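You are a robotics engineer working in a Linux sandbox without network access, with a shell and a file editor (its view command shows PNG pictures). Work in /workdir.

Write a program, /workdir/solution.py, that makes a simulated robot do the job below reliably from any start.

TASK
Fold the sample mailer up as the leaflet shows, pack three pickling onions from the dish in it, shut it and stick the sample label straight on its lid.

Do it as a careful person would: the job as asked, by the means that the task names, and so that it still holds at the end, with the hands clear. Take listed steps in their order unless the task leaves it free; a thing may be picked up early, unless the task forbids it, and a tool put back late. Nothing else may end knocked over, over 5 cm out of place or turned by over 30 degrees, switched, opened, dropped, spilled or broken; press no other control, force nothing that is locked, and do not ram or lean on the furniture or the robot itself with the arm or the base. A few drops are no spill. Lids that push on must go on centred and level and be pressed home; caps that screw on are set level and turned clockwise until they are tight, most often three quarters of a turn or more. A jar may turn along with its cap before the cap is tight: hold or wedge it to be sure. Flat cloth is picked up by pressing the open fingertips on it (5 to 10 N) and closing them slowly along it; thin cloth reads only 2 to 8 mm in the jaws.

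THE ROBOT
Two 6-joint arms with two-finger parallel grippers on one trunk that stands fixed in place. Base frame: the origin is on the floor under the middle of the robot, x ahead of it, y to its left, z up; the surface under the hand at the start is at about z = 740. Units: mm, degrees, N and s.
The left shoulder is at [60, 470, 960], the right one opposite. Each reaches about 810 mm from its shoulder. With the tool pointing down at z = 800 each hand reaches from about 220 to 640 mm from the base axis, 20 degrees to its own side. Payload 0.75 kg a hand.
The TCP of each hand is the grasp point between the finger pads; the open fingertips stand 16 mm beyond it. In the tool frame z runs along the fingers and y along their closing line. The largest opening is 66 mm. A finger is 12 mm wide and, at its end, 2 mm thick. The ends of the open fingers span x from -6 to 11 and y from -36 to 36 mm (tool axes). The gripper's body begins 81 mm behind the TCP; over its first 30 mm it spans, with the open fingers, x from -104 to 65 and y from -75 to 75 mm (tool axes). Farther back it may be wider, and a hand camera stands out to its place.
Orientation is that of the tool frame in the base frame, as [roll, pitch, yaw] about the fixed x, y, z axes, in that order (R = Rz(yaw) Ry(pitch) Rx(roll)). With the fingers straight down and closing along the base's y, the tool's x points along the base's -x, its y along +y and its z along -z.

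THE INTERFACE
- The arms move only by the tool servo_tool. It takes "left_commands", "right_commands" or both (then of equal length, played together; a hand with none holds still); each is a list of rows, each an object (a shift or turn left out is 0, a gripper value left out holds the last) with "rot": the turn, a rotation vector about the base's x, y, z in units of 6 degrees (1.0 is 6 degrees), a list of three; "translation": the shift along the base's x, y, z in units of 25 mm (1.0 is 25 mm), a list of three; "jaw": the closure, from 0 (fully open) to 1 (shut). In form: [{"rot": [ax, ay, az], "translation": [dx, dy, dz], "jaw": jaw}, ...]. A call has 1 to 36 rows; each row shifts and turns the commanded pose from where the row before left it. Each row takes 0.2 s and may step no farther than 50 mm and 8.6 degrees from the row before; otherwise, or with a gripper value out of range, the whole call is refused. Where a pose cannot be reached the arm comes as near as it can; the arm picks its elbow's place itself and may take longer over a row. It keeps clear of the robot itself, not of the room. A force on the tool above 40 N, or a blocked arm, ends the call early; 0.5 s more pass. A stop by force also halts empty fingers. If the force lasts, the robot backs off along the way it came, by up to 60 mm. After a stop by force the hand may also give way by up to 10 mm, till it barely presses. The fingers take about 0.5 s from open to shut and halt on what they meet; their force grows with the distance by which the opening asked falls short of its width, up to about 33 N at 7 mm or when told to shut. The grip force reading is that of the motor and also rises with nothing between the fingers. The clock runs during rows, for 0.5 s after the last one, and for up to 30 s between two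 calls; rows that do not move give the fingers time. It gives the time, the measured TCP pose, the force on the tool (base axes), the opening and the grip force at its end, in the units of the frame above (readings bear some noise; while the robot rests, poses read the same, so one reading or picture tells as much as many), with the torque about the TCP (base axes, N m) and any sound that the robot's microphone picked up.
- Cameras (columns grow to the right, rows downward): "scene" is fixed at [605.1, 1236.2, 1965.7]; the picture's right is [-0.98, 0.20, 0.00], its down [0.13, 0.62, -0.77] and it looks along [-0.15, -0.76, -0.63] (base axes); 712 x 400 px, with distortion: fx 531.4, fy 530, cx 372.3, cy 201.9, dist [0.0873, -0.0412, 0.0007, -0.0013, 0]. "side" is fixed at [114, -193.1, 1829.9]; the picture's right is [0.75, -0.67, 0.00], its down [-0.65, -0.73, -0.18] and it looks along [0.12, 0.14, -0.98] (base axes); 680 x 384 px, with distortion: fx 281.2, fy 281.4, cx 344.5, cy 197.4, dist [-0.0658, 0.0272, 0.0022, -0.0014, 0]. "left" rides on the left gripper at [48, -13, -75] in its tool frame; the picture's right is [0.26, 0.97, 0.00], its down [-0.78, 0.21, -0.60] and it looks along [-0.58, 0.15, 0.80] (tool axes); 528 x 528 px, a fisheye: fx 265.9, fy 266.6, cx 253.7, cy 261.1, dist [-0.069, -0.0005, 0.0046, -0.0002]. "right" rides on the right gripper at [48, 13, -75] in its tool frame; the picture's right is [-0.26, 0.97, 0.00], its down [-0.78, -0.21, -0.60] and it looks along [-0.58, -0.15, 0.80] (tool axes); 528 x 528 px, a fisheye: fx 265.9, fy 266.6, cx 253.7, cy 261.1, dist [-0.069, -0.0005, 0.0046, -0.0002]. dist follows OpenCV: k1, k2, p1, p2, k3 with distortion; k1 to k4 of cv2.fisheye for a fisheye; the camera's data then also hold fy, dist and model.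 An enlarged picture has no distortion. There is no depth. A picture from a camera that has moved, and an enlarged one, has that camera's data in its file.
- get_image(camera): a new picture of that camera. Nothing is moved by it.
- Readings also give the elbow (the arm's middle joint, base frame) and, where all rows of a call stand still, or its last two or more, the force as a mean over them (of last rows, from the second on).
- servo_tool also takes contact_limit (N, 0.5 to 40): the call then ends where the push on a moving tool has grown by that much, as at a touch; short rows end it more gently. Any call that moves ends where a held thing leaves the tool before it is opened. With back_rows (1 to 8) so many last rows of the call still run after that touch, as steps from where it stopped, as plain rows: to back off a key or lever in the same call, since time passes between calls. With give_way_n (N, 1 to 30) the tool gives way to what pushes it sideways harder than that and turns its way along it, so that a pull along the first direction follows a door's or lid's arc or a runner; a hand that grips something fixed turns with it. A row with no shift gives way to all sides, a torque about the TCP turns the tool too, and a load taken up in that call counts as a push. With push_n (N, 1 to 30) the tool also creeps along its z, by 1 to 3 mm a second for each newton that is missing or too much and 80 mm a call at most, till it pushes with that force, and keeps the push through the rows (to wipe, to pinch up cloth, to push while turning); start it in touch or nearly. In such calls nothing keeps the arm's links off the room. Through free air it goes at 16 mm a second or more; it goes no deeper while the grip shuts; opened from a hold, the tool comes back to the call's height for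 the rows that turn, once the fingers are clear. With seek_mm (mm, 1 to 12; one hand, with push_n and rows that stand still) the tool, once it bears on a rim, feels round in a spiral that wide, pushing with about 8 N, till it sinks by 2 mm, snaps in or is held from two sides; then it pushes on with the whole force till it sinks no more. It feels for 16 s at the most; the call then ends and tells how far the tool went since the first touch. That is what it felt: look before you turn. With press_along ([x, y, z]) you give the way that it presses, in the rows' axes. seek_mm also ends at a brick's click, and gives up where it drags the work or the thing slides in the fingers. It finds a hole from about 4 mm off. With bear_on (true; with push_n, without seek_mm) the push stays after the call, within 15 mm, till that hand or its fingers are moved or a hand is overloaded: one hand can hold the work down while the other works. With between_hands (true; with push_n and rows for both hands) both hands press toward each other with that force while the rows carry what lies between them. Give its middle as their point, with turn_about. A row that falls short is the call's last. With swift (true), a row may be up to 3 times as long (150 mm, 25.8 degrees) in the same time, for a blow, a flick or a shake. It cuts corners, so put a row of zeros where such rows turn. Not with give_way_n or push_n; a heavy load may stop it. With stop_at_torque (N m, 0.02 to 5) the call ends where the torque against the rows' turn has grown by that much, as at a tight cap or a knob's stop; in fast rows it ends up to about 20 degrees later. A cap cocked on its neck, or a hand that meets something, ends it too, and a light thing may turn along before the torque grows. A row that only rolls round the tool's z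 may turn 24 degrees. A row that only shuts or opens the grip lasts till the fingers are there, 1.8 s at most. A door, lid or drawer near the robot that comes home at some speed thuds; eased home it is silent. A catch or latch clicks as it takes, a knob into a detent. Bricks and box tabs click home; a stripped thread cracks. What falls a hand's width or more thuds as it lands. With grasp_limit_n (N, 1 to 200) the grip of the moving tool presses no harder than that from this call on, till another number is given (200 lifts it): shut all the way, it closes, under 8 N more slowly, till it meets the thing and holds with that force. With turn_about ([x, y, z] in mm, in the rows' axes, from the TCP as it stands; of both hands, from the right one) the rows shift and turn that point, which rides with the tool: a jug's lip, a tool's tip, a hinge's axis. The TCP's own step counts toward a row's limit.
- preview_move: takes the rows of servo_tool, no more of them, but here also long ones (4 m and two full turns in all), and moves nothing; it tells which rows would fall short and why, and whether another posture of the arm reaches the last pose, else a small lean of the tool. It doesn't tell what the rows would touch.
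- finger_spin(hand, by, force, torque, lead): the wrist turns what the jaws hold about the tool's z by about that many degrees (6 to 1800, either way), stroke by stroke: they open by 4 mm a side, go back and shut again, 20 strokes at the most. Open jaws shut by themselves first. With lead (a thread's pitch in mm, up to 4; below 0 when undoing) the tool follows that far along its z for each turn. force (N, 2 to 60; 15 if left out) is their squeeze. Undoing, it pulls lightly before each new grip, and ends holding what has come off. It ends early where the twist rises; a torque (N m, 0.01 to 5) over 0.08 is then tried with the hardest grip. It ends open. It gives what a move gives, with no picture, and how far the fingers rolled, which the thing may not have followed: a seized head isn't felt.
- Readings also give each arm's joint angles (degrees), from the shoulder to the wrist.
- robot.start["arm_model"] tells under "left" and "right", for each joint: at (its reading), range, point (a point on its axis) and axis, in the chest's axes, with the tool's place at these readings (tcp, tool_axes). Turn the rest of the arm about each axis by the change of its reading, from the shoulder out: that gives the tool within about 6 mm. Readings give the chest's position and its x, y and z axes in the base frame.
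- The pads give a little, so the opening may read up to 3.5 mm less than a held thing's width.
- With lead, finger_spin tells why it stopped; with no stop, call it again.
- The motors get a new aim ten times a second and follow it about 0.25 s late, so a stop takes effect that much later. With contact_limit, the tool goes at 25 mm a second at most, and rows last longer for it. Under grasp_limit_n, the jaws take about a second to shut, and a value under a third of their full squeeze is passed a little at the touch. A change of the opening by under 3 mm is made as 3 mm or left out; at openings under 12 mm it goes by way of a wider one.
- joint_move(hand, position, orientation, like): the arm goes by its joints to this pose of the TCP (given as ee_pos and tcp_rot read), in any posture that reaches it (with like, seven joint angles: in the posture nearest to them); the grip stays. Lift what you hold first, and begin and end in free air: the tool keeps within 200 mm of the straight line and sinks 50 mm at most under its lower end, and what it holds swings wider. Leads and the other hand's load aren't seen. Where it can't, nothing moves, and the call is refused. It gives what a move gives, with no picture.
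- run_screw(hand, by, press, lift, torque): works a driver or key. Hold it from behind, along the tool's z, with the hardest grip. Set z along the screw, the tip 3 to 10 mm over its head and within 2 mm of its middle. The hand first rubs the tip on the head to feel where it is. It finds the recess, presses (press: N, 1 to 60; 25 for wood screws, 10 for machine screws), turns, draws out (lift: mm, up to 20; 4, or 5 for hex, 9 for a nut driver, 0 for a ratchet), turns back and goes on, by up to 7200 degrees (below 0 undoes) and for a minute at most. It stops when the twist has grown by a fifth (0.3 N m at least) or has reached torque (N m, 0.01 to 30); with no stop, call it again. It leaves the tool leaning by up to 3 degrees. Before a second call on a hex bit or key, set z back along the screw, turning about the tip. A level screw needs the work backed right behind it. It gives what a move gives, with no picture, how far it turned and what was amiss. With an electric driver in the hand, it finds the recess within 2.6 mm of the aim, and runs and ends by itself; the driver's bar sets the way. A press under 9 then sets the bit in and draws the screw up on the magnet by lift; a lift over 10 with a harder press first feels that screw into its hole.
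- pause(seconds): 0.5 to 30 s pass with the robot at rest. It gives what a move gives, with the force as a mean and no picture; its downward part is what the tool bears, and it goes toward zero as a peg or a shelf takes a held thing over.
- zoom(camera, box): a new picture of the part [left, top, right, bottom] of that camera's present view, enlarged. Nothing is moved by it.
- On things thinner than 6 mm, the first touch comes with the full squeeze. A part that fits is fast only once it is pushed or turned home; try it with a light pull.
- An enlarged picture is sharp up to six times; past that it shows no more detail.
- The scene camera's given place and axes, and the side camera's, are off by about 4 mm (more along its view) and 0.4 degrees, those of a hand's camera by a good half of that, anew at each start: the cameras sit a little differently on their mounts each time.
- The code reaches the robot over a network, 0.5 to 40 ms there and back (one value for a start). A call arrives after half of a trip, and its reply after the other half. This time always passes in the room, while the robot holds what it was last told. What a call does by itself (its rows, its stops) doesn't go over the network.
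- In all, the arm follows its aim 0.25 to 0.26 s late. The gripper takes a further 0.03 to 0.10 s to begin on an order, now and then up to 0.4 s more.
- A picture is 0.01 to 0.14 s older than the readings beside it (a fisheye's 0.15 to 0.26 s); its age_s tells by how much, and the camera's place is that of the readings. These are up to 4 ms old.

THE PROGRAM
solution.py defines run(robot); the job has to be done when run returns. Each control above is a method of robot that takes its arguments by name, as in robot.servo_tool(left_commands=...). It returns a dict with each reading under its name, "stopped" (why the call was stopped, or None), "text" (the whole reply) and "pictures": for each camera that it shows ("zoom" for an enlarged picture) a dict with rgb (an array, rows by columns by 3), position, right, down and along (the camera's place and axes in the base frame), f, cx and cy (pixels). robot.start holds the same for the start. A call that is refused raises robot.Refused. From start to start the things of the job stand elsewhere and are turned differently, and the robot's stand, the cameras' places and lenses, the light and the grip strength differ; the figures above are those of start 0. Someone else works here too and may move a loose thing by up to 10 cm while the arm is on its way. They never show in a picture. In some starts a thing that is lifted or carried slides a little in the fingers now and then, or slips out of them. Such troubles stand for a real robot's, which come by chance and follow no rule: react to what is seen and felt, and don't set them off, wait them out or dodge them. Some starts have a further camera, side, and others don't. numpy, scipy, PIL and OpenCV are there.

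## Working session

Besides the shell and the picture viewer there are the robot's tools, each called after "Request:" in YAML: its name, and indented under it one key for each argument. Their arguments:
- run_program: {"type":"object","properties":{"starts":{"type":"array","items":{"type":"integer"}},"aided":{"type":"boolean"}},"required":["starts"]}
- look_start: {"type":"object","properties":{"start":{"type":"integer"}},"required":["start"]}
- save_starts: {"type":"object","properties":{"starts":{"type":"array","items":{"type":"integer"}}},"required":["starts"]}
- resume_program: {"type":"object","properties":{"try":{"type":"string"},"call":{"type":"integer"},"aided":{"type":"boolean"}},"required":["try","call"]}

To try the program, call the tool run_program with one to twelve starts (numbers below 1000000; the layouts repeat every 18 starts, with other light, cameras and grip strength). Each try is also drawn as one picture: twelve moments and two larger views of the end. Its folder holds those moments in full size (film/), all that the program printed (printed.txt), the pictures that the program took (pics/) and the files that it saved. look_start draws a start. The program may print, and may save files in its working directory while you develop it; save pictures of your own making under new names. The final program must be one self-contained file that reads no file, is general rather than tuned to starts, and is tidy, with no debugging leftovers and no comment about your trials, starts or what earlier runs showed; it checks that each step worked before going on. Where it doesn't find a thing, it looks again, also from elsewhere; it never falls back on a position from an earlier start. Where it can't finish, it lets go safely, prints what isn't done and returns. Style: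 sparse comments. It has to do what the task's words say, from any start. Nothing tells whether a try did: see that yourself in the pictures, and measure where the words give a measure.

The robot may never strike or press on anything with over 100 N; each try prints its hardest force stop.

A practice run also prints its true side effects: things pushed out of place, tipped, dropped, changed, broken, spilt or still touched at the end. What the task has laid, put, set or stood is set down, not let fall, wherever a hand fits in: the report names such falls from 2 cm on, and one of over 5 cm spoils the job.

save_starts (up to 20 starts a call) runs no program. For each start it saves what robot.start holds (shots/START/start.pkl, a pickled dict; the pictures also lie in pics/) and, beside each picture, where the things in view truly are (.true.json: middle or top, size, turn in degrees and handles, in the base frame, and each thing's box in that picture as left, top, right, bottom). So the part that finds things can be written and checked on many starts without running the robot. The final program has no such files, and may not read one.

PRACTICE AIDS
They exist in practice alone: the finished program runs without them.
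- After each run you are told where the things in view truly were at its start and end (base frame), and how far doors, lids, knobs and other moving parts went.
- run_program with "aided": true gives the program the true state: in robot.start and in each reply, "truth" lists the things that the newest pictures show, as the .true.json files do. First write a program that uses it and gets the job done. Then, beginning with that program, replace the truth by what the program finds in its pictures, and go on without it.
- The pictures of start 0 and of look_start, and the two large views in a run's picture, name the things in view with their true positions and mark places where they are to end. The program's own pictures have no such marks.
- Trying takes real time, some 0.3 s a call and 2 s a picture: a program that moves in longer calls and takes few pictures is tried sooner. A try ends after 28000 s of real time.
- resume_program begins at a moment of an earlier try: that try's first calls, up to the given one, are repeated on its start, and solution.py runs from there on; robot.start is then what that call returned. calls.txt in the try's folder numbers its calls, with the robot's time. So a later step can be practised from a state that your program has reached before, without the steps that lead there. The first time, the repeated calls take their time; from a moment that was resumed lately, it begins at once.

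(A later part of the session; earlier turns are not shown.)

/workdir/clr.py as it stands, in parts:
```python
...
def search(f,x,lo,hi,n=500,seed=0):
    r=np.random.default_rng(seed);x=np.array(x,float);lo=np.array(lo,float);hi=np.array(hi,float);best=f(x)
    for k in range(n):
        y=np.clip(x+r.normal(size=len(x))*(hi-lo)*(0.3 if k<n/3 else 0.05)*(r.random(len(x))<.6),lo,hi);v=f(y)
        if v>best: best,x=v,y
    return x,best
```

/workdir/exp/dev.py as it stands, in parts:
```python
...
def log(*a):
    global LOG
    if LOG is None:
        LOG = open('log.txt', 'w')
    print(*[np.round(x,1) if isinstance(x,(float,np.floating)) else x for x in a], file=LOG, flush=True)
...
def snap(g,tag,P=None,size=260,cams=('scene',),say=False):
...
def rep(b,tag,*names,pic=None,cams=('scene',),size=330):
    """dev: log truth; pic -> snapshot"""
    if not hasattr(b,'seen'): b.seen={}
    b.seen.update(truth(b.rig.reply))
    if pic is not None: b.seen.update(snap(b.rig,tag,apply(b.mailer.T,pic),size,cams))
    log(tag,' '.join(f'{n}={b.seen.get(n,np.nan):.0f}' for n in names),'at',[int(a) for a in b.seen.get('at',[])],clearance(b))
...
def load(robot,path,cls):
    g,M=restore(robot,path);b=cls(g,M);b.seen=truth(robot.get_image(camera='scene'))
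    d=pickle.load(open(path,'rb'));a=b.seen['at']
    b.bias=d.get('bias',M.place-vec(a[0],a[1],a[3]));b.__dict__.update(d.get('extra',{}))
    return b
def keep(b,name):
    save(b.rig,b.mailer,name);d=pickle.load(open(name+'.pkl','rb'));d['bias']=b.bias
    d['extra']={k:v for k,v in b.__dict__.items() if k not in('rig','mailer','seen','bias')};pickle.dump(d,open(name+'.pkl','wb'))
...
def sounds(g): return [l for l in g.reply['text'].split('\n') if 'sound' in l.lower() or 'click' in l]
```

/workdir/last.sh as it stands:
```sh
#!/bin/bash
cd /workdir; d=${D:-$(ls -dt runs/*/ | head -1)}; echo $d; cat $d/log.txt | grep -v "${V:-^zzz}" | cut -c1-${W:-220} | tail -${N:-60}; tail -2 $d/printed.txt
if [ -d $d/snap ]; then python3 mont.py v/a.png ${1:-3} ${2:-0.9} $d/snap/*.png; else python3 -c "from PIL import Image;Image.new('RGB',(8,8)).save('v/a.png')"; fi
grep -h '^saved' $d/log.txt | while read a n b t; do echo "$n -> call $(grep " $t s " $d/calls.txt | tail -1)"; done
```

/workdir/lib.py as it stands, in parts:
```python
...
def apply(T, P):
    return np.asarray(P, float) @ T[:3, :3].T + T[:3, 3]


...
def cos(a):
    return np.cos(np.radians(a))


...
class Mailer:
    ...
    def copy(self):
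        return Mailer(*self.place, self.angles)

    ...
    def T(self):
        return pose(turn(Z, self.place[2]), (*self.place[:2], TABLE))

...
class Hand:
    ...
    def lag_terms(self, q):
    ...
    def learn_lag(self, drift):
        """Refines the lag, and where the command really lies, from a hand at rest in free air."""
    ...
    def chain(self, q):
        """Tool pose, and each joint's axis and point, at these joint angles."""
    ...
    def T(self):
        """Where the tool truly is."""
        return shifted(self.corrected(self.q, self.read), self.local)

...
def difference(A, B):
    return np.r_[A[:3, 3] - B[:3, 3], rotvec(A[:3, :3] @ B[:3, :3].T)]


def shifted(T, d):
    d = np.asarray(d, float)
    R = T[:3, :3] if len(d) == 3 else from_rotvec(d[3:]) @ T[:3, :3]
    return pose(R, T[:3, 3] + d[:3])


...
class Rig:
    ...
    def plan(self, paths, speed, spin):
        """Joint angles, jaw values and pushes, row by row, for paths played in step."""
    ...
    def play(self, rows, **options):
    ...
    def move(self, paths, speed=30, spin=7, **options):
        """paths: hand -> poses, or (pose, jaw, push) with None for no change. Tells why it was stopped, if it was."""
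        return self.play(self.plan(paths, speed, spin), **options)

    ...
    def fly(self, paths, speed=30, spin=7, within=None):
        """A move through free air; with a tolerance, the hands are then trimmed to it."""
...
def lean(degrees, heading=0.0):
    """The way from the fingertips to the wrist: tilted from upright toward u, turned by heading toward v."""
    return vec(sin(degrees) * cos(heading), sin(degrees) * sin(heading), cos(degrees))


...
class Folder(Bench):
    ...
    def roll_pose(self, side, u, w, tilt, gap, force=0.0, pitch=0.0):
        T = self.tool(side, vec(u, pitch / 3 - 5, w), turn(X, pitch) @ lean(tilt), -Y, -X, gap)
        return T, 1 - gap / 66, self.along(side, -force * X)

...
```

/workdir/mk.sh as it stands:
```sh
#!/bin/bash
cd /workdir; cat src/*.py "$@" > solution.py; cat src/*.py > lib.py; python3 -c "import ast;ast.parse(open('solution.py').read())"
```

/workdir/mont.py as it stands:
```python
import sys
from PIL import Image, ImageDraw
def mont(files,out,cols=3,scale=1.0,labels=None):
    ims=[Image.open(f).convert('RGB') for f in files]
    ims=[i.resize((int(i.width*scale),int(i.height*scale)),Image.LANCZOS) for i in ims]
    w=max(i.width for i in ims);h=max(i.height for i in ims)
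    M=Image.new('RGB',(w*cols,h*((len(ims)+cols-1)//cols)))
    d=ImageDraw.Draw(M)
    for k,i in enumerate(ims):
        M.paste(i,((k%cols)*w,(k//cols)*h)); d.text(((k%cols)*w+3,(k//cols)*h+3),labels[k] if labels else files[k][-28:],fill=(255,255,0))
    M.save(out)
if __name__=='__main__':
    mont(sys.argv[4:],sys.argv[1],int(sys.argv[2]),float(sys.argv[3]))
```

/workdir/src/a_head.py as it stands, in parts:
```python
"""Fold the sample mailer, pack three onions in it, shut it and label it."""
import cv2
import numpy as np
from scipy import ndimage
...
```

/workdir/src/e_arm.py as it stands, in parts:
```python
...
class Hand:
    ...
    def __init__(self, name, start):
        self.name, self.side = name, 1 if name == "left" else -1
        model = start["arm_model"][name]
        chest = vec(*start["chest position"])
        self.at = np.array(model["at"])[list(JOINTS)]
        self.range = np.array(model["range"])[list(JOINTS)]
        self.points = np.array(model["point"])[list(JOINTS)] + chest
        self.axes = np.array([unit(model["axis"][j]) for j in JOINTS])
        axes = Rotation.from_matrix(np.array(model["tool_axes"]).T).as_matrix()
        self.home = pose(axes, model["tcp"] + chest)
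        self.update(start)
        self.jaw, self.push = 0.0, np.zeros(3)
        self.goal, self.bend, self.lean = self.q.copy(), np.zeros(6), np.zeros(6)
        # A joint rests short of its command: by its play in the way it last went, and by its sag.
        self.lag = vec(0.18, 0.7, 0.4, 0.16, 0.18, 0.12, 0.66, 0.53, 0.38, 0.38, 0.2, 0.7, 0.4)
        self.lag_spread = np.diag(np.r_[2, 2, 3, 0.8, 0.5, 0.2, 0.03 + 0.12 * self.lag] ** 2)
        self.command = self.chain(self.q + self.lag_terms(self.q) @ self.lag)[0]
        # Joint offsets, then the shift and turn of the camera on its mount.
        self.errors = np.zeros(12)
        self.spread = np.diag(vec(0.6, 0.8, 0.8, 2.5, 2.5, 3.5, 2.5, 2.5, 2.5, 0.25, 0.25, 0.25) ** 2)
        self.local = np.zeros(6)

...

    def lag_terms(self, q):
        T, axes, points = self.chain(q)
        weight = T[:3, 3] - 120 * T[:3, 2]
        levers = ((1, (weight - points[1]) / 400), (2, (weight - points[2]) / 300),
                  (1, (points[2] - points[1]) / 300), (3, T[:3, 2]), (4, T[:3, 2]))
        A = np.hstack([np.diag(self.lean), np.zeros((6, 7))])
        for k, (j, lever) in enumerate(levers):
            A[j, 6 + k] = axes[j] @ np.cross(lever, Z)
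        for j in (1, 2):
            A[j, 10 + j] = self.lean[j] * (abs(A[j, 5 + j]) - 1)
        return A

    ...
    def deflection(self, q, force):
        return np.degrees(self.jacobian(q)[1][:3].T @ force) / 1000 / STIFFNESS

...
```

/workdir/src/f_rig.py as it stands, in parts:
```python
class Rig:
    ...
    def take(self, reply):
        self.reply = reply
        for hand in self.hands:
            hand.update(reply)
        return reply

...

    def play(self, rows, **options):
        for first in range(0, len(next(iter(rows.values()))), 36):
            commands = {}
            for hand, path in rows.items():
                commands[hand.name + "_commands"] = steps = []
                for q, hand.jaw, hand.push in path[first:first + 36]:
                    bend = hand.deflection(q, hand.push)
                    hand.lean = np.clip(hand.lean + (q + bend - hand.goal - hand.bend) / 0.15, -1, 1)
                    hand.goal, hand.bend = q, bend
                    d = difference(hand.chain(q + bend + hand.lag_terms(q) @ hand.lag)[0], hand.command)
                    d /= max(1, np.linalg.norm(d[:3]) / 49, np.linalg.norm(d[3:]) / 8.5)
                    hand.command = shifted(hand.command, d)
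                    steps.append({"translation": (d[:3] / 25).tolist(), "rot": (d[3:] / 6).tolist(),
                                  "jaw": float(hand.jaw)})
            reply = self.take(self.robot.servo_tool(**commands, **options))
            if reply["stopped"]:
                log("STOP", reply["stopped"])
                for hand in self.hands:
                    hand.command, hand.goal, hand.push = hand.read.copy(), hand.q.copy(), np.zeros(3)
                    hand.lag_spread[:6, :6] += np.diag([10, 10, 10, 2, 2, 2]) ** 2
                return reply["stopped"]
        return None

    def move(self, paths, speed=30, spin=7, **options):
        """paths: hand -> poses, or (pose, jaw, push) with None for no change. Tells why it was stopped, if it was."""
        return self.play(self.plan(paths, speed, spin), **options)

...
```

View /workdir/v/a.png

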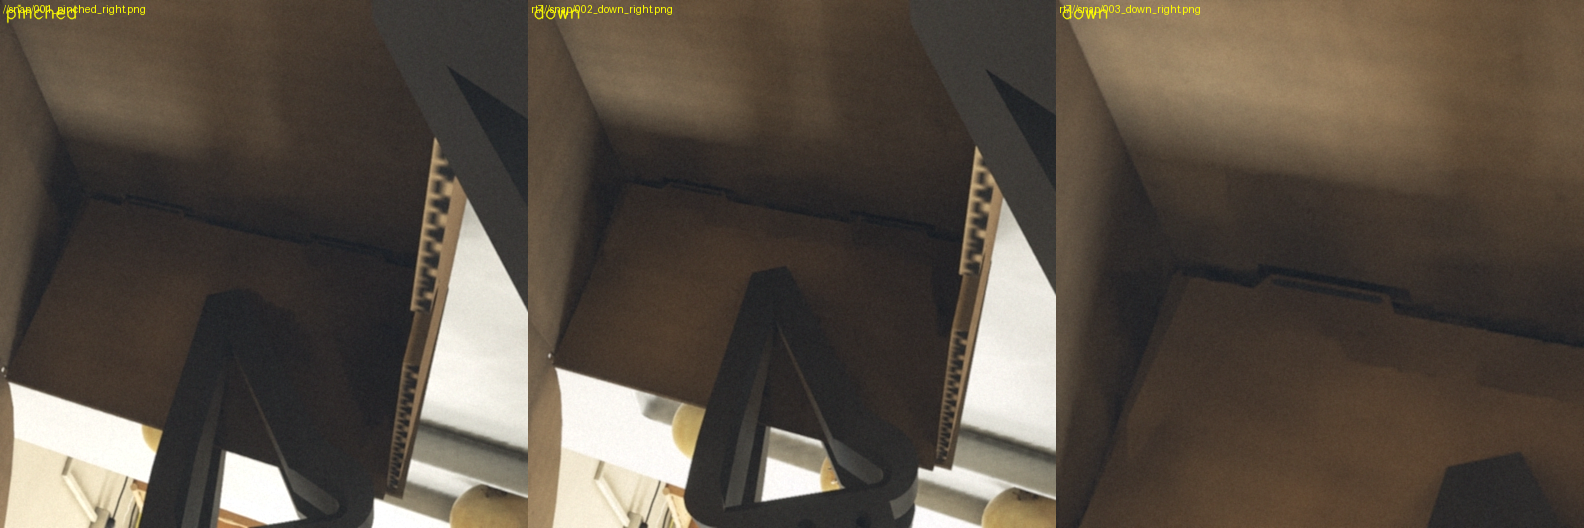

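```bash
cd /workdir && cut -c1-110 runs/067_start7/log.txt | grep -v "^   touch\|False"; cut -c1-140 runs/066_start7/log.txt | grep -v "^   touch"; cat clr.py | head -40
```

```text
   ears {'left front': (32.0, 88.5), 'right back': (35.0, 70.1), 'left back': (35.0, 85.9), 'right front': (32
   ears {'left front': (32.0, 88.9), 'right back': (32.0, 75.4), 'right front': (32.0, 64.7), 'left back': (32
square outerL=70 topL=17 innerL=89 at [413, -32, 741, -83, 0] 
saved s9 t 458.1
pinch outerL=88 topL=10 innerL=78 backearL=90 at [413, -32, 741, -83, 0] 
pinch outerL=90 topL=14 innerL=88 backearL=90 at [414, -32, 741, -83, 0] 
pinch outerL=90 topL=17 innerL=118 backearL=90 at [414, -32, 741, -83, 0] 
pinch outerL=90 topL=17 innerL=137 backearL=90 at [414, -32, 741, -83, 0] 
pinch outerL=90 topL=26 innerL=135 backearL=90 at [414, -32, 741, -83, 0] 
pinch outerL=90 topL=32 innerL=133 backearL=90 at [414, -32, 741, -83, 0] 
down outerL=90 topL=54 innerL=124 backearL=90 at [414, -32, 741, -83, 0] 
down outerL=90 topL=58 innerL=121 backearL=90 at [414, -32, 741, -83, 0] 
   ears {'left front': (32.0, 89.9), 'left back': (32.0, 89.9), 'right back': (32.0, 80.6), 'right front': (32
end outerL=90 topL=58 innerL=121 at [414, -32, 741, -83, 0] 
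saved s10 t 469.1
open outerL=86 topL=36 innerL=104 at [412, -31, 742, -82, 0] 
    edge err [-2.1 -0.2 -0.5] w 65.9 g 0.5 [412, -28, 741, -82, 0] 
    seat err [-0.2 -2.  -0.6] w 57.0 g 4.1 [413, -29, 741, -82, 0] 
    top 51 True err [-4.2 -1.  -1.6] w 51.1 g 3.6 [413, -30, 741, -82, 0] innerL=14 topL=14
    top err [-1.2 -1.4 -0.3] w 24.1 g 1.2 [413, -30, 741, -82, 0] innerL=71 topL=13
rest outerL=0 topL=6 innerL=32 at [413, -30, 741, -82, 0] 
swept outerL=57 topL=15 innerL=59 at [413, -30, 741, -82, 0] 
rest outerL=57 topL=7 innerL=33 at [413, -30, 741, -82, 0] 
rolled outerL=72 topL=19 innerL=85 front=71 back=67 at [413, -30, 741, -82, 0] 
off outerL=71 topL=18 innerL=87 at [413, -31, 741, -83, 0] 
saved s8 t 429.2
   ears {'left front': (34.0, 87.0), 'right back': (36.0, 70.4), 'left back': (36.0, 84.8), 'right front': (34.0, 56.3)}
square outerL=70 topL=17 innerL=88 at [413, -32, 741, -83, 0] 
saved s9 t 444.9
pinch outerL=81 topL=16 innerL=98 at [413, -32, 741, -83, 0] 
48.5 0.4 False
pinch outerL=91 topL=5 innerL=109 at [413, -32, 741, -83, 0] 
45.5 18.2 False
pinch outerL=92 topL=8 innerL=107 at [413, -32, 741, -83, 0] 
45.1 18.8 False
pinch outerL=91 topL=8 innerL=109 at [413, -32, 741, -83, 0] 
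44.4 16.5 False
pinch outerL=91 topL=7 innerL=110 at [413, -32, 741, -83, 0] 
43.7 17.0 False
pinch outerL=90 topL=45 innerL=126 at [413, -29, 741, -83, 0] 
14.4 15.0 False
   ears {'left front': (34.0, 90.1), 'left back': (35.0, 89.9), 'right back': (35.0, 67.5), 'right front': (34.0, 55.8)}
end outerL=90 topL=46 innerL=126 at [413, -29, 741, -83, 0] 
saved s10 t 457.6
from lib import *
np.set_printoptions(precision=1,suppress=True,linewidth=200)
BODY={'rail':((-25,-77,-112),(25,77,-82)),'cam':((40,-25,-100),(65,25,-75)),'lump':((-104,-27,-150),(-30,27,-105)),'wrist':((-35,-35,-235),(35,35,-112))}
def boxes(gap):
    B=dict(BODY)
    for k,z in enumerate(range(6,-80,-11)):
        d=16-z+5;hx=min(29,7+d*.27)
        for s in (1,-1):
            a,b=gap/2+d*.06,gap/2+2+d*.38
            B[f'f{k}{"+-"[s<0]}']=((2-hx,min(s*a,s*b),z-11),(2+hx,max(s*a,s*b),z))
    return list(B),np.array([b[0] for b in B.values()],float),np.array([b[1] for b in B.values()],float)
def _pts(lo,hi,step=14):
    g=np.stack(np.meshgrid(*[np.linspace(a,b,max(2,int((b-a)/step)+1)) for a,b in zip(lo,hi)],indexing='ij'),-1).reshape(-1,3)
    return g[np.any((g==lo)|(g==hi),1)]
_c={}
def body(gap):
    gap=round(gap)
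    if gap not in _c:
        n,lo,hi=boxes(gap);_c[gap]=(n,lo,hi,np.vstack([_pts(a,b) for a,b in zip(lo,hi)]),np.vstack([_pts(a,b) for a,b in zip(lo[:4],hi[:4])]))
    return _c[gap]
G=np.mgrid[-240:240:12,-125:295:12,0:1].reshape(3,-1).T.astype(float)
PP={n:np.vstack([G[in_outline(n,G)],EDGE_AT[EDGE_PANEL==k][::2]]) for k,n in enumerate(PANELS)}
def cloud(states,skip=()):
    P=[];N=[]
    for a in states:
        a={k+s if k+s in PANELS else k:v for k,v in a.items() for s in 'LR'}
        for n,F in panel_frames(a).items():
            if n in skip: continue
            p=apply(F,PP[n]);p=p[p[:,2]>4]
            P.append(p);N+= [n]*len(p)
    return np.vstack(P),N
def dist(T,gap,P,first=0,last=99):
    n,lo,hi,_,_=body(gap)
    if not len(P): return 999,'',0
    q=apply(inv(T),P)[:,None];d=np.maximum(lo[first:last]-q,q-hi[first:last]);d=np.linalg.norm(np.maximum(d,0),axis=2)+np.minimum(d.max(2),0)
    i,j=np.unravel_index(d.argmin(),d.shape);return d[i,j],n[first+j],i
def clear(T,gap,C,x0,other=None,fingers=True,room=265):
    """T in the mailer frame (yaw -90). list of (clearance, what)"""
    A=apply(T,body(gap)[3]);Bd=apply(T,body(gap)[4]);out=[]
    d,p,i=dist(T,gap,C[0],0,99 if fingers else 4)
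```

```bash
cd /workdir && cat > exp/e20.py <<'E'

def run(robot):
    b=load(robot,'/workdir/runs/067_start7/s9.pkl',Folder);g=b.rig;L,R=g.hands
    N=('outerL','topL','innerL')
    def at(u,w,tilt,f=2,outer=100): return b.roll_pose(-1,u,w,tilt,max(0,(outer-u)/cos(tilt)),f,26)
    def say(tag):
        rep(b,tag,*N);log('    ',L.width,g.reply.get('left_grasp_force'),'err',b.mailer.T[:3,:3].T@(L.T-L.aimed)[:3,3],sounds(g))
    for p in ((60,81,28),(74,80,36),(84,79,46),(84,72,35),(84,64,20),(84,54,8),(85,40,3)):
        g.move({L:[at(*p)]*2},speed=4,spin=4);say(str(p))
        if p[1] in(79,64): snap(g,'p',apply(b.mailer.T,(-85,0,60)),130)
    g.move({L:[at(91,28,0,0,91)]*6},speed=4,grasp_limit_n=15);say('pinch')
    g.move({L:[(at(91,22,0,0,91)[0],None,-12*Z)]*2},speed=3);say('down')
    keep(b,'s10')
    g.move({L:[b.roll_pose(-1,70,34,0,42,0,26)]*3},speed=5,grasp_limit_n=200);say('open');snap(g,'p',apply(b.mailer.T,(-85,0,60)),130)
E
./mk.sh exp/dev.py exp/e20.py
```

```text
(no output)
```

Request:
resume_program:
  try: "067_start7"
  call: 315
  aided: true

```text
start 7: the program ran to its end; ended at 476 s after 15 calls; force stops 1, the hardest at 42 N; side effects: ship box left inner is still touched; ship box right front ear is still touched; picture: runs/070_start7/film.png
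truly, at the start (base frame, mm): sample mailer middle [338.0, -23.0, 741.0], turned -60.0 degrees; pickling onion middle [272.0, 278.0, 764.0], turned -90.0 degrees; sample mailer inside top [341.0, -21.0, 743.0], turned -60.0 degrees; pickling onion middle [348.0, 272.0, 765.0], turned -90.0 degrees; pickling onion middle [424.0, 277.0, 763.0], turned -90.0 degrees; sample label middle [338.0, -425.0, 815.0], turned -69.0 degrees; sample mailer front wall middle [261.0, -67.0, 741.0], turned to 0.0 degrees (shut 90.0, open 0.0); sample mailer right outer wall middle [403.0, -136.0, 741.0], turned to -0.0 degrees (shut 90.0, open 0.0); sample mailer right front ear middle [322.0, -170.0, 741.0], turned to -0.0 degrees (shut 90.0, open 0.0); dish middle [348.0, 277.0, 749.0], turned -90.0 degrees; sample mailer right wall top middle [421.0, -167.0, 741.0], turned to 0.0 degrees (shut 90.0, open 0.0); sample mailer left back ear middle [353.0, 125.0, 741.0], turned to 0.0 degrees (shut 90.0, open 0.0); sample mailer left lid wing middle [435.0, 162.0, 741.0], turned to 0.0 degrees (shut 90.0, open 0.0); sample mailer back wall middle [415.0, 22.0, 741.0], turned to -0.0 degrees (shut 90.0, open 0.0); sample mailer right back ear middle [473.0, -83.0, 741.0], turned to 0.0 degrees (shut 90.0, open 0.0); sample mailer right inner wall middle [439.0, -198.0, 741.0], turned to 0.0 degrees (shut 90.0, open 0.0)
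truly, at the end (base frame, mm): sample mailer middle [423.0, -47.0, 741.0], turned -81.0 degrees; pickling onion middle [272.0, 278.0, 764.0], turned -90.0 degrees; sample mailer inside top [427.0, -47.0, 743.0], turned -81.0 degrees; pickling onion middle [348.0, 272.0, 765.0], turned -90.0 degrees; pickling onion middle [424.0, 277.0, 763.0], turned -90.0 degrees; sample label middle [338.0, -425.0, 815.0], turned -69.0 degrees; sample mailer left wall top middle [406.0, 63.0, 809.0], turned to 10.2 degrees (shut 90.0, open 0.0); sample mailer left inner wall middle [411.0, 32.0, 805.0], turned to 104.5 degrees (shut 90.0, open 0.0); sample mailer left outer wall middle [407.0, 56.0, 774.0], turned to 78.5 degrees (shut 90.0, open 0.0); sample mailer left front ear middle [377.0, 42.0, 773.0], turned to 88.6 degrees (shut 90.0, open 0.0); sample mailer left back ear middle [445.0, 51.0, 776.0], turned to 92.7 degrees (shut 90.0, open 0.0); sample mailer right front ear middle [407.0, -154.0, 773.0], turned to 72.2 degrees (shut 90.0, open 0.0); sample mailer right back ear middle [478.0, -145.0, 776.0], turned to 67.3 degrees (shut 90.0, open 0.0); sample mailer front wall middle [367.0, -56.0, 774.0], turned to 89.3 degrees (shut 90.0, open 0.0); sample mailer left lid wing middle [482.0, 74.0, 860.0], turned to -1.4 degrees (shut 90.0, open 0.0); sample mailer right outer wall middle [444.0, -177.0, 742.0], turned to 0.0 degrees (shut 90.0, open 0.0)
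truly, parts that move: sample mailer front wall turns from 90 (shut) to 0 (open) degrees: 0 at the start, 0 to 89.5 on the way, 89.3 at the end; sample mailer right outer wall turns from 90 (shut) to 0 (open) degrees: -0 at the start, -0 to 0.6 on the way, 0 at the end; sample mailer right front ear turns from 90 (shut) to 0 (open) degrees: -0 at the start, -0 to 72.2 on the way, 72.2 at the end; sample mailer right wall top turns from 90 (shut) to 0 (open) degrees: 0 at the start, 0 to 0.3 on the way, 0.3 at the end; sample mailer left back ear turns from 90 (shut) to 0 (open) degrees: 0 at the start, 0 to 92.7 on the way, 92.7 at the end; sample mailer left lid wing turns from 90 (shut) to 0 (open) degrees: 0 at the start, -2.9 to 0 on the way, -1.4 at the end; sample mailer back wall turns from 90 (shut) to 0 (open) degrees: -0 at the start, -0 to 66.6 on the way, 66.6 at the end; sample mailer right back ear turns from 90 (shut) to 0 (open) degrees: 0 at the start, 0 to 81.7 on the way, 67.3 at the end
```

```bash
cd /workdir && W=150 ./last.sh 3 0.7
```

```text
runs/070_start7/
(60, 81, 28) outerL=90 topL=11 innerL=78 at [413, -32, 742, -83, 0] 
     45.5 1.9 err [ 0.1 -3.5 -1.1] []
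STOP stopped in row 3 (left hand): the held thing left the tool; the commanded pose is now the measured one
(74, 80, 36) outerL=90 topL=12 innerL=72 at [415, -33, 742, -83, 0] 
     31.4 0.6 err [ 0.1 -0.2 -0.3] []
(84, 79, 46) outerL=89 topL=8 innerL=54 at [413, -39, 742, -82, 0] 
     23.3 0.8 err [ 6.  -2.   7.6] []
(84, 72, 35) outerL=90 topL=8 innerL=53 at [414, -40, 741, -82, 0] 
     19.2 0.3 err [ 7.2 -3.2 10.1] []
(84, 64, 20) outerL=90 topL=13 innerL=77 at [414, -40, 741, -82, 0] 
     16.6 0.7 err [ 9.6  0.1 13.2] []
(84, 54, 8) outerL=90 topL=18 innerL=92 at [414, -40, 741, -82, 0] 
     16.6 0.9 err [11.2 -0.2 18.5] []
(85, 40, 3) outerL=90 topL=16 innerL=102 at [417, -42, 741, -82, 0] 
     15.2 5.3 err [13.7  1.3 30.6] []
pinch outerL=90 topL=13 innerL=140 at [423, -47, 741, -81, 0] 
     6.7 18.0 err [14.6  5.9 41.6] []
STOP stopped in row 3 (left hand): the force on the tool passed its limit at 42 N (the readings are from after the stop); the commanded pose is now th
down outerL=90 topL=12 innerL=140 at [423, -48, 741, -81, 0] 
     6.7 17.4 err [0.4 0.1 0.6] []
saved s10 t 473.4
open outerL=78 topL=10 innerL=104 at [423, -47, 741, -81, 0] 
     42.5 2.2 err [15.9  5.2 31.8] []
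s10 -> call 328 473.4 s servo_tool
```

```bash
cd /workdir && cat > exp/e21.py <<'E'

def run(robot):
    b=load(robot,'/workdir/runs/067_start7/s9.pkl',Folder);g=b.rig;L,R=g.hands
    def at(u,w,tilt,f=2,outer=100): return b.roll_pose(-1,u,w,tilt,max(0,(outer-u)/cos(tilt)),f,26)
    def probe(tag,up):
        log(tag,g.reply['stopped'])
        c0={h:h.command.copy() for h in g.hands}
        for h in g.hands:
            keep_=h.lean.copy();h.lean=np.zeros(6);log('  sag model',h.name,difference(h.chain(h.q+h.lag_terms(h.q)@h.lag)[0],h.read));h.lean=keep_
        rows=g.plan({h:[shifted(h.aimed,(0,0,up))] for h in g.hands},15,5);g.play({h:p+p[-1:] for h,p in rows.items()})
        for h in g.hands:
            c=h.command.copy();h.learn_lag(0.2);log('  true-assumed',h.name,difference(h.command,c))
    for p in ((60,81,28),(74,80,36)):
        g.move({L:[at(*p)]*2},speed=4,spin=4)
    log(g.reply['text']);log(list(g.reply))
    probe('held',60)
    for d in ((0,0,30),(0,0,-30),(30,0,0)):
        g.fly({h:[h.aimed] for h in g.hands},within=1)
        g.move({h:[shifted(h.aimed,d)] for h in g.hands},speed=5,contact_limit=0.5)
        probe(str(d),15)
E
./mk.sh exp/dev.py exp/e21.py
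```

```text
(no output)
```

Request:
resume_program:
  try: "067_start7"
  call: 315
  aided: true

```text
start 7: the program ran to its end; ended at 484 s after 26 calls; force stops 0; side effects: none; picture: runs/071_start7/film.png
truly, at the start (base frame, mm): sample mailer middle [338.0, -23.0, 741.0], turned -60.0 degrees; pickling onion middle [272.0, 278.0, 764.0], turned -90.0 degrees; sample mailer inside top [341.0, -21.0, 743.0], turned -60.0 degrees; pickling onion middle [348.0, 272.0, 765.0], turned -90.0 degrees; pickling onion middle [424.0, 277.0, 763.0], turned -90.0 degrees; sample label middle [338.0, -425.0, 815.0], turned -69.0 degrees; sample mailer front wall middle [261.0, -67.0, 741.0], turned to 0.0 degrees (shut 90.0, open 0.0); sample mailer right outer wall middle [403.0, -136.0, 741.0], turned to -0.0 degrees (shut 90.0, open 0.0); sample mailer right front ear middle [322.0, -170.0, 741.0], turned to -0.0 degrees (shut 90.0, open 0.0); dish middle [348.0, 277.0, 749.0], turned -90.0 degrees; sample mailer right wall top middle [421.0, -167.0, 741.0], turned to 0.0 degrees (shut 90.0, open 0.0); sample mailer left back ear middle [353.0, 125.0, 741.0], turned to 0.0 degrees (shut 90.0, open 0.0); sample mailer left lid wing middle [435.0, 162.0, 741.0], turned to 0.0 degrees (shut 90.0, open 0.0); sample mailer back wall middle [415.0, 22.0, 741.0], turned to -0.0 degrees (shut 90.0, open 0.0); sample mailer right back ear middle [473.0, -83.0, 741.0], turned to 0.0 degrees (shut 90.0, open 0.0); sample mailer right inner wall middle [439.0, -198.0, 741.0], turned to 0.0 degrees (shut 90.0, open 0.0)
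truly, at the end (base frame, mm): sample mailer middle [423.0, -49.0, 741.0], turned -77.0 degrees; pickling onion middle [272.0, 278.0, 764.0], turned -90.0 degrees; sample mailer inside top [427.0, -48.0, 743.0], turned -77.0 degrees; pickling onion middle [348.0, 272.0, 765.0], turned -90.0 degrees; pickling onion middle [424.0, 277.0, 763.0], turned -90.0 degrees; sample label middle [338.0, -425.0, 815.0], turned -69.0 degrees; sample mailer left lid wing middle [479.0, 78.0, 859.0], turned to -1.5 degrees (shut 90.0, open 0.0); sample mailer left inner wall middle [391.0, 87.0, 824.0], turned to 52.6 degrees (shut 90.0, open 0.0); sample mailer tuck flap middle [522.0, -26.0, 940.0], turned to 0.1 degrees (shut 90.0, open 0.0); sample mailer right lid wing middle [524.0, -139.0, 860.0], turned to 14.2 degrees (shut 90.0, open 0.0); sample mailer lid middle [504.0, -30.0, 859.0], turned to -0.5 degrees (shut 90.0, open 0.0); sample mailer left wall top middle [390.0, 93.0, 790.0], turned to 7.5 degrees (shut 90.0, open 0.0); sample mailer right front ear middle [410.0, -160.0, 776.0], turned to 67.4 degrees (shut 90.0, open 0.0); sample mailer left back ear middle [439.0, 59.0, 777.0], turned to 74.1 degrees (shut 90.0, open 0.0); sample mailer left front ear middle [364.0, 40.0, 776.0], turned to 77.0 degrees (shut 90.0, open 0.0); sample mailer right back ear middle [487.0, -142.0, 777.0], turned to 67.3 degrees (shut 90.0, open 0.0)
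truly, parts that move: sample mailer front wall turns from 90 (shut) to 0 (open) degrees: 0 at the start, 0 to 0 on the way, 0 at the end; sample mailer right outer wall turns from 90 (shut) to 0 (open) degrees: -0 at the start, -0 to 0.7 on the way, 0.7 at the end; sample mailer right front ear turns from 90 (shut) to 0 (open) degrees: -0 at the start, -0 to 67.7 on the way, 67.4 at the end; sample mailer right wall top turns from 90 (shut) to 0 (open) degrees: 0 at the start, 0 to 0 on the way, 0 at the end; sample mailer left back ear turns from 90 (shut) to 0 (open) degrees: 0 at the start, 0 to 89.8 on the way, 74.1 at the end; sample mailer left lid wing turns from 90 (shut) to 0 (open) degrees: 0 at the start, -2.9 to 0 on the way, -1.5 at the end; sample mailer back wall turns from 90 (shut) to 0 (open) degrees: -0 at the start, -0 to -0 on the way, -0 at the end; sample mailer right back ear turns from 90 (shut) to 0 (open) degrees: 0 at the start, 0 to 81.1 on the way, 67.3 at the end
```

```bash
cd /workdir && V="^left_\|^right_\|^chest" W=330 ./last.sh 3 0.7
```

```text
runs/071_start7/
STOP stopped in row 3 (left hand): the held thing left the tool; the commanded pose is now the measured one
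time: 462.2
left joints allow a turn about the tool's z of: [300.0, -110.0]
stopped in row 3 (left hand): the held thing left the tool; the commanded pose is now the measured one
['stopped', 'text', 'time', 'left_ee_pos', 'left_tcp_rot', 'left_ft_force', 'left_moment', 'left_gripper_width', 'left_grasp_force', 'left_joint angles', 'left_elbow', 'right_ee_pos', 'right_tcp_rot', 'right_ft_force', 'right_moment', 'right_gripper_width', 'right_grasp_force', 'right_joint angles', 'right_elbow', "left joints a
held stopped in row 3 (left hand): the held thing left the tool; the commanded pose is now the measured one
  sag model left [ 3.2 -4.3 12.3 -1.2 -1.  -0.1]
  sag model right [ 4.5  2.4 11.9  0.8 -1.3 -0. ]
  true-assumed left [ 3.2 -3.1  8.8 -0.6 -0.8  0. ]
  true-assumed right [ 3.8  1.9  8.3  0.5 -1.  -0.3]
STOP stopped in row 1 (right hand): the force on the tool changed by as much as was asked; the commanded pose now lies on the row's line, as far along as the tool got
(0, 0, 30) stopped in row 1 (right hand): the force on the tool changed by as much as was asked; the commanded pose now lies on the row's line, as far along as the tool got
  sag model left [ 3.  -3.5 12.1 -1.3 -1.   0. ]
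  sag model right [ 4.   1.8 12.7  1.  -1.3 -0.2]
  true-assumed left [ 2.3 -0.9  8.6 -0.6 -0.7 -0.1]
  true-assumed right [ 2.2 -1.3  5.1  0.2 -0.3 -0.2]
STOP stopped in row 1 (left hand): the force on the tool changed by as much as was asked; the commanded pose now lies on the row's line, as far along as the tool got
(0, 0, -30) stopped in row 1 (left hand): the force on the tool changed by as much as was asked; the commanded pose now lies on the row's line, as far along as the tool got
  sag model left [ 2.6 -3.3 12.  -1.1 -1.  -0.1]
  sag model right [ 3.4  2.  12.1  0.9 -1.3 -0.1]
  true-assumed left [ 3.6 -3.1 10.2 -0.6 -0.7  0.1]
  true-assumed right [ 4.4  1.6  7.3  0.7 -0.6 -0.2]
STOP stopped in row 1 (left hand): the force on the tool changed by as much as was asked; the commanded pose now lies on the row's line, as far along as the tool got
(30, 0, 0) stopped in row 1 (left hand): the force on the tool changed by as much as was asked; the commanded pose now lies on the row's line, as far along as the tool got
  sag model left [ 2.8 -2.7 11.9 -1.2 -1.   0. ]
  sag model right [ 2.5  1.7 11.8  0.9 -1.1 -0. ]
  true-assumed left [ 2.2 -2.1  9.3 -0.8 -0.6 -0.2]
  true-assumed right [ 4.3  2.   8.2  0.6 -0.8  0.1]
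```

```bash
cd /workdir && python3 - <<'E'
import re
p='src/f_rig.py';s=open(p).read()
a=s.index('    def play(self');b=s.index('    def move(self')
s=s[:a]+'''    def play(self, rows, **options):
        while count := min(36, len(next(iter(rows.values())))):
            commands = {hand.name + "_commands": [hand.step(*row) for row in path[:count]] for hand, path in rows.items()}
            stopped = self.take(self.robot.servo_tool(**commands, **options))["stopped"]
            if stopped:
                log("STOP", stopped[:70])
                rows = {h: rows.get(h) or [(h.goal, h.jaw, h.push)] * len(next(iter(rows.values()))) for h in self.hands}
                for hand in self.hands:
                    hand.restart()
                row = re.search(r"row (\\d+).*held thing", stopped)
                if not row:
                    return stopped
                count = int(row[1]) - 1 if int(row[1]) > 1 else 0
            rows = {hand: path[count:] for hand, path in rows.items()}
        return None

'''+s[b:]
open(p,'w').write(s)
p='src/e_arm.py';s=open(p).read()
s=s.replace('''        self.jaw, self.push = 0.0, np.zeros(3)
        self.goal, self.bend, self.lean = self.q.copy(), np.zeros(6), np.zeros(6)
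''','''        self.jaw = 0.0
''').replace('''        self.lag_spread = np.diag(np.r_[2, 2, 3, 0.8, 0.5, 0.2, 0.03 + 0.12 * self.lag] ** 2)
        self.command = self.chain(self.q + self.lag_terms(self.q) @ self.lag)[0]
''','''        self.lag_spread = np.diag(np.r_[np.zeros(6), 0.03 + 0.12 * self.lag] ** 2)
        self.restart()
''').replace('''    def lag_terms(self, q):''','''    def restart(self):
        """At the start and after a stop, the command is the one that keeps the arm where it is."""
        self.goal, self.bend, self.lean, self.push = self.q.copy(), np.zeros(6), np.zeros(6), np.zeros(3)
        self.command = self.chain(self.q + self.lag_terms(self.q) @ self.lag)[0]
        self.lag_spread[:6, :6] += np.diag([2, 2, 3, 0.8, 0.5, 0.2]) ** 2

    def step(self, q, jaw, push):
        """The servo row that brings the arm to these joint angles, pushing with that force."""
        bend = self.deflection(q, push)
        self.lean = np.clip(self.lean + (q + bend - self.goal - self.bend) / 0.15, -1, 1)
        self.goal, self.bend, self.jaw, self.push = q, bend, jaw, push
        d = difference(self.chain(q + bend + self.lag_terms(q) @ self.lag)[0], self.command)
        d /= max(1, np.linalg.norm(d[:3]) / 49, np.linalg.norm(d[3:]) / 8.5)
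        self.command = shifted(self.command, d)
        return {"translation": (d[:3] / 25).tolist(), "rot": (d[3:] / 6).tolist(), "jaw": float(jaw)}

    def lag_terms(self, q):''')
open(p,'w').write(s)
p='src/a_head.py';s=open(p).read()
s=s.replace('import cv2\n','import re\n\nimport cv2\n');open(p,'w').write(s)
E
./mk.sh exp/dev.py exp/e20.py
```

```text
(no output)
```

Request:
resume_program:
  try: "067_start7"
  call: 315
  aided: true

```text
start 7: the program ran to its end; ended at 479 s after 17 calls; force stops 0; side effects: ship box left inner is still touched; ship box right front ear is still touched; ship box right back ear is still touched; picture: runs/072_start7/film.png
truly, at the start (base frame, mm): sample mailer middle [338.0, -23.0, 741.0], turned -60.0 degrees; pickling onion middle [272.0, 278.0, 764.0], turned -90.0 degrees; sample mailer inside top [341.0, -21.0, 743.0], turned -60.0 degrees; pickling onion middle [348.0, 272.0, 765.0], turned -90.0 degrees; pickling onion middle [424.0, 277.0, 763.0], turned -90.0 degrees; sample label middle [338.0, -425.0, 815.0], turned -69.0 degrees; sample mailer front wall middle [261.0, -67.0, 741.0], turned to 0.0 degrees (shut 90.0, open 0.0); sample mailer right outer wall middle [403.0, -136.0, 741.0], turned to -0.0 degrees (shut 90.0, open 0.0); sample mailer right front ear middle [322.0, -170.0, 741.0], turned to -0.0 degrees (shut 90.0, open 0.0); dish middle [348.0, 277.0, 749.0], turned -90.0 degrees; sample mailer right wall top middle [421.0, -167.0, 741.0], turned to 0.0 degrees (shut 90.0, open 0.0); sample mailer left back ear middle [353.0, 125.0, 741.0], turned to 0.0 degrees (shut 90.0, open 0.0); sample mailer left lid wing middle [435.0, 162.0, 741.0], turned to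 0.0 degrees (shut 90.0, open 0.0); sample mailer back wall middle [415.0, 22.0, 741.0], turned to -0.0 degrees (shut 90.0, open 0.0); sample mailer right back ear middle [473.0, -83.0, 741.0], turned to 0.0 degrees (shut 90.0, open 0.0); sample mailer right inner wall middle [439.0, -198.0, 741.0], turned to 0.0 degrees (shut 90.0, open 0.0)
truly, at the end (base frame, mm): sample mailer middle [416.0, -34.0, 742.0], turned -84.0 degrees; pickling onion middle [272.0, 278.0, 764.0], turned -90.0 degrees; sample mailer inside top [420.0, -33.0, 744.0], turned -84.0 degrees; pickling onion middle [348.0, 272.0, 765.0], turned -90.0 degrees; pickling onion middle [424.0, 277.0, 763.0], turned -90.0 degrees; sample label middle [338.0, -425.0, 815.0], turned -69.0 degrees; sample mailer left outer wall middle [406.0, 64.0, 776.0], turned to 90.0 degrees (shut 90.0, open 0.0); sample mailer left inner wall middle [407.0, 47.0, 784.0], turned to 118.6 degrees (shut 90.0, open 0.0); sample mailer left front ear middle [375.0, 58.0, 773.0], turned to 89.6 degrees (shut 90.0, open 0.0); sample mailer left wall top middle [406.0, 62.0, 811.0], turned to 38.4 degrees (shut 90.0, open 0.0); sample mailer right back ear middle [456.0, -127.0, 772.0], turned to 84.5 degrees (shut 90.0, open 0.0); sample mailer right front ear middle [395.0, -140.0, 772.0], turned to 71.2 degrees (shut 90.0, open 0.0); sample mailer right lid wing middle [477.0, -139.0, 861.0], turned to 10.6 degrees (shut 90.0, open 0.0); sample mailer right outer wall middle [429.0, -164.0, 742.0], turned to 0.8 degrees (shut 90.0, open 0.0); sample mailer front wall middle [360.0, -40.0, 774.0], turned to 91.4 degrees (shut 90.0, open 0.0); sample mailer back wall middle [471.0, -28.0, 775.0], turned to 91.4 degrees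 (shut 90.0, open 0.0)
truly, parts that move: sample mailer front wall turns from 90 (shut) to 0 (open) degrees: 0 at the start, 0 to 91.4 on the way, 91.4 at the end; sample mailer right outer wall turns from 90 (shut) to 0 (open) degrees: -0 at the start, -0 to 0.8 on the way, 0.8 at the end; sample mailer right front ear turns from 90 (shut) to 0 (open) degrees: -0 at the start, -0 to 71.2 on the way, 71.2 at the end; sample mailer right wall top turns from 90 (shut) to 0 (open) degrees: 0 at the start, 0 to 0 on the way, 0 at the end; sample mailer left back ear turns from 90 (shut) to 0 (open) degrees: 0 at the start, 0 to 90.2 on the way, 89.6 at the end; sample mailer left lid wing turns from 90 (shut) to 0 (open) degrees: 0 at the start, -3.2 to 0 on the way, -3.2 at the end; sample mailer back wall turns from 90 (shut) to 0 (open) degrees: -0 at the start, -0 to 91.4 on the way, 91.4 at the end; sample mailer right back ear turns from 90 (shut) to 0 (open) degrees: 0 at the start, 0 to 84.5 on the way, 84.5 at the end
```

```bash
cd /workdir && W=150 ./last.sh 3 0.7
```

```text
runs/072_start7/
(60, 81, 28) outerL=90 topL=11 innerL=78 at [413, -32, 742, -83, 0] 
     45.5 1.9 err [ 0.1 -3.5 -1.1] []
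STOP stopped in row 3 (left hand): the held thing left the tool; the comman
(74, 80, 36) outerL=90 topL=12 innerL=70 at [415, -33, 742, -84, 0] 
     31.4 1.1 err [ 1.5 -2.3 -0.3] []
(84, 79, 46) outerL=90 topL=12 innerL=78 at [416, -33, 741, -84, 0] 
     21.8 1.6 err [ 1.4  1.  -1.5] []
(84, 72, 35) outerL=90 topL=14 innerL=88 at [416, -33, 741, -84, 0] 
     18.9 3.0 err [ 1.7 -3.7 -0.4] []
STOP stopped in row 4 (left hand): the held thing left the tool; the comman
(84, 64, 20) outerL=88 topL=11 innerL=127 at [417, -34, 741, -84, 0] 
     15.5 2.8 err [ 1.2 -0.5  1.6] []
(84, 54, 8) outerL=90 topL=12 innerL=136 at [416, -34, 741, -84, 0] 
     15.5 2.6 err [ 3.7 -0.1  4.9] []
(85, 40, 3) outerL=90 topL=17 innerL=138 at [416, -34, 741, -84, 0] 
     16.3 7.7 err [ 5.9  0.6 10.7] []
pinch outerL=90 topL=26 innerL=134 at [417, -34, 741, -84, 0] 
     15.2 14.1 err [ 4.6  1.8 18.7] []
down outerL=90 topL=53 innerL=124 at [417, -34, 741, -84, 0] 
     10.7 13.0 err [ 1.3 -0.1 -1.7] []
saved s10 t 477.1
open outerL=90 topL=38 innerL=119 at [416, -34, 742, -84, 0] 
     41.8 0.4 err [ 1.1 -2.5 -1.8] []
s10 -> call 330 477.1 s servo_tool
```

```bash
cd /workdir && grep -H "top[LR]=" runs/0[2-6]*/log.txt | sed 's/runs\/0//; s/_start7\/log.txt//; s/ at \[.*//; s/err \[[^]]*\]//; s/\[[^]]*\]//' | awk '{ if (match($0,/top[LR]=-?[0-9]+/)) { t=substr($0,RSTART+5,RLENGTH-5)+0; if (t>21) print } }' | cut -c1-100 | head -50
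```

```text
45:p9 outerL=95 topL=23 innerL=69 front=74 back=68 frontearL=107 backearL=103
46:p0 outerL=90 topL=23 innerL=115 front=74 back=68 frontearL=90 backearL=89
46:p1 outerL=89 topL=27 innerL=112 front=74 back=68 frontearL=89 backearL=89
46:p2 outerL=89 topL=27 innerL=112 front=74 back=68 frontearL=89 backearL=89
46:p3 outerL=89 topL=28 innerL=112 front=74 back=68 frontearL=89 backearL=89
46:p4 outerL=89 topL=28 innerL=112 front=74 back=68 frontearL=89 backearL=89
46:end outerL=89 topL=25 innerL=112 front=74 back=68 frontearL=89 backearL=89
53:swept outerL=29 topL=105 innerL=18
53:rest outerL=29 topL=54 innerL=9
53:rolled outerL=16 topL=130 innerL=18 front=70 back=70
59:q1 outerL=90 topL=22 innerL=116 front=92 back=66 frontearR=72 backearR=62
59:q2 outerL=90 topL=26 innerL=114 front=92 back=66 frontearR=72 backearR=62
59:q3 outerL=90 topL=28 innerL=113 front=92 back=66 frontearR=72 backearR=62
59:q4 outerL=90 topL=29 innerL=113 front=92 back=66 frontearR=72 backearR=62
60:q1 outerL=90 topL=26 innerL=117 front=90 back=73 frontearR=68 backearR=66
60:q2 outerL=90 topL=30 innerL=115 front=90 back=73 frontearR=68 backearR=66
60:q3 outerL=90 topL=32 innerL=114 front=90 back=73 frontearR=68 backearR=66
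60:q4 outerL=90 topL=33 innerL=114 front=90 back=73 frontearR=68 backearR=66
61:q1 outerL=90 topL=26 innerL=118 front=92 back=66 frontearR=65 backearR=64
61:q2 outerL=90 topL=31 innerL=115 front=92 back=66 frontearR=65 backearR=64
61:q3 outerL=90 topL=33 innerL=115 front=92 back=66 frontearR=65 backearR=64
61:q4 outerL=90 topL=33 innerL=114 front=92 back=66 frontearR=65 backearR=64
62:q5 outerL=90 topL=40 innerL=128 front=91 back=67 frontearR=49 backearR=66
66:pinch outerL=90 topL=45 innerL=126
66:end outerL=90 topL=46 innerL=126
67:pinch outerL=90 topL=26 innerL=135 backearL=90
67:pinch outerL=90 topL=32 innerL=133 backearL=90
67:down outerL=90 topL=54 innerL=124 backearL=90
67:down outerL=90 topL=58 innerL=121 backearL=90
67:end outerL=90 topL=58 innerL=121
67:open outerL=86 topL=36 innerL=104
68:up outerL=90 topL=49 innerL=123
68:pinch 10 outerL=90 topL=55 innerL=123
68:down 14 outerL=90 topL=59 innerL=120
68:down 22 outerL=90 topL=60 innerL=120
68:down 24 outerL=90 topL=60 innerL=119
68:up outerL=90 topL=54 innerL=118
68:pinch 5 outerL=90 topL=54 innerL=122
68:down 14 outerL=90 topL=60 innerL=120
68:down 22 outerL=90 topL=60 innerL=119
68:down 24 outerL=90 topL=60 innerL=119
68:up outerL=90 topL=54 innerL=120
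68:pinch 15 outerL=90 topL=58 innerL=122
68:down 14 outerL=90 topL=60 innerL=120
68:down 22 outerL=90 topL=61 innerL=119
68:down 24 outerL=90 topL=61 innerL=118
68:open outerL=90 topL=56 innerL=121
69:up outerL=90 topL=54 innerL=117
69:pinch outerL=90 topL=56 innerL=122
69:Roff outerL=90 topL=58 innerL=121
```

```bash
cd /workdir && for r in 051 052 053 054 055 056 064 065; do echo "== $r"; grep "top[LR]=" runs/${r}_start7/log.txt | sed 's/ at \[.*//; s/err \[[^]]*\]//; s/\[[^]]*\]//; s/outerL/o/; s/topL/t/; s/innerL/i/; s/ front.*//' | cut -c1-60 | head -9 | tr '\n' ';' | tr -s ' '; echo; done; cat sim2.py | head -30
```

```text
== 051

== 052
 top w 52.9 g 2.6 i=20 t=18; pinch w 31.8 g 3.8 i=33 t=16;scoop o=-0 t=4 i=11;rolled o=0 t=6 i=14;
== 053
 top 48 True w 48.8 g 3.5 i=16 t=18;swept o=29 t=105 i=18;rest o=29 t=54 i=9;rolled o=16 t=130 i=18;
== 054
 top 51 True w 51.8 g 3.3 i=13 t=13 o=2;swept o=-0 t=2 i=3;rest o=-0 t=2 i=3;rolled o=0 t=2 i=3;
== 055
 top 51 True w 10.7 g 1.3 i=70 t=3;swept o=0 t=-1 i=1;rest o=0 t=-1 i=35;rolled o=0 t=1 i=35;
== 056
 top 51 True w 51.4 g 3.3 i=37 t=12; pinch w 12.6 g 1.6 i=58 t=3;swept o=0 t=-0 i=29;rest o=0 t=-0 i=29;rolled o=0 t=-0 i=29;
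== 064
 top 51 True w 51.4 g 3.0 i=13 t=13 o=2;rest o=1 t=-1 i=-1;swept o=1 t=-1 i=-1;rest o=1 t=-1 i=-1;rolled o=1 t=-1 i=-1;off o=1 t=-1 i=-1;square o=0 t=-0 i=-1;pinch o=0 t=-0 i=-1;pinch o=0 t=-0 i=-1;
== 065
 top 49 True w 49.6 g 2.9 i=14 t=14; top w 24.1 g 0.4 i=75 t=10;rest o=0 t=4 i=35;swept o=0 t=4 i=35;rest o=0 t=4 i=60;rolled o=0 t=3 i=61;off o=0 t=3 i=60;square o=0 t=3 i=60;pinch o=0 t=3 i=60;
import numpy as np,cv2
from scipy.optimize import minimize
R=np.radians;Ls=[64.9,6.9,64.2];S=[np.linspace(0,l,int(l/1.2)) for l in Ls]
def chain(t):
    p=np.array([98.3,1.5]);a=0;P=[]
    for s,l,x in zip(S,Ls,t):
        a+=R(x);d=np.array([np.cos(a),np.sin(a)]);P.append(p+s[:,None]*d);p=p+l*d
    return np.vstack(P)
def fingers(u,w,tilt,gap):
    """(u,w): tip of the inner finger B; A lies outward"""
    b=np.array([np.sin(R(tilt)),np.cos(R(tilt))]);o=np.array([b[1],-b[0]]);B=np.array([u,w]);A=B+gap*o
    return [np.array([B,B+97*b-8*o,B+97*b-41*o,B-2*o]),np.array([A,A+2*o,A+97*b+41*o,A+97*b+8*o])]
def sd(P,Q):
    E=np.roll(Q,-1,0)-Q;n=np.stack([E[:,1],-E[:,0]],1);n/=np.linalg.norm(n,axis=1)[:,None]
    q=P[:,None]-Q;d=(q*n).sum(2).max(1);t=np.clip((q*E).sum(2)/(E*E).sum(1),0,1)
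    return np.where(d<0,d,np.linalg.norm(q-t[...,None]*E,axis=2).min(1))
def run(path,t0=(0,0,0),stop=92,mu=.6,out='v/a.png'):
    t=np.array(t0,float);p=t.copy();K=np.array([4.3,4,4]);ims=[];prev=None
    for k,(a,b) in enumerate(zip(path,path[1:])):
        a,b=np.array(a,float),np.array(b,float)
        for s in np.linspace(0,1,int(np.abs(b-a).max()/1.0)+2)[1:]:
            F=fingers(*(a+(b-a)*s));P0=chain(t);C=[]
            for j,Q in enumerate(F):
                if prev is None: break
                d=sd(P0,prev[j]);i=d.argmin();N=8*max(0,1.5-d[i])
                if N>0:
                    g=np.array([sd(P0[i:i+1]+e,prev[j])[0]-d[i] for e in np.eye(2)*.01]);g/=np.linalg.norm(g)+1e-12
                    C.append((i,N,np.array([-g[1],g[0]]),Q[0]-prev[j][0]))
            def E(x):
                P=chain(x);pp=np.maximum(p,.55*(x-10));e=np.maximum(x-(p/.55+10),0)
```

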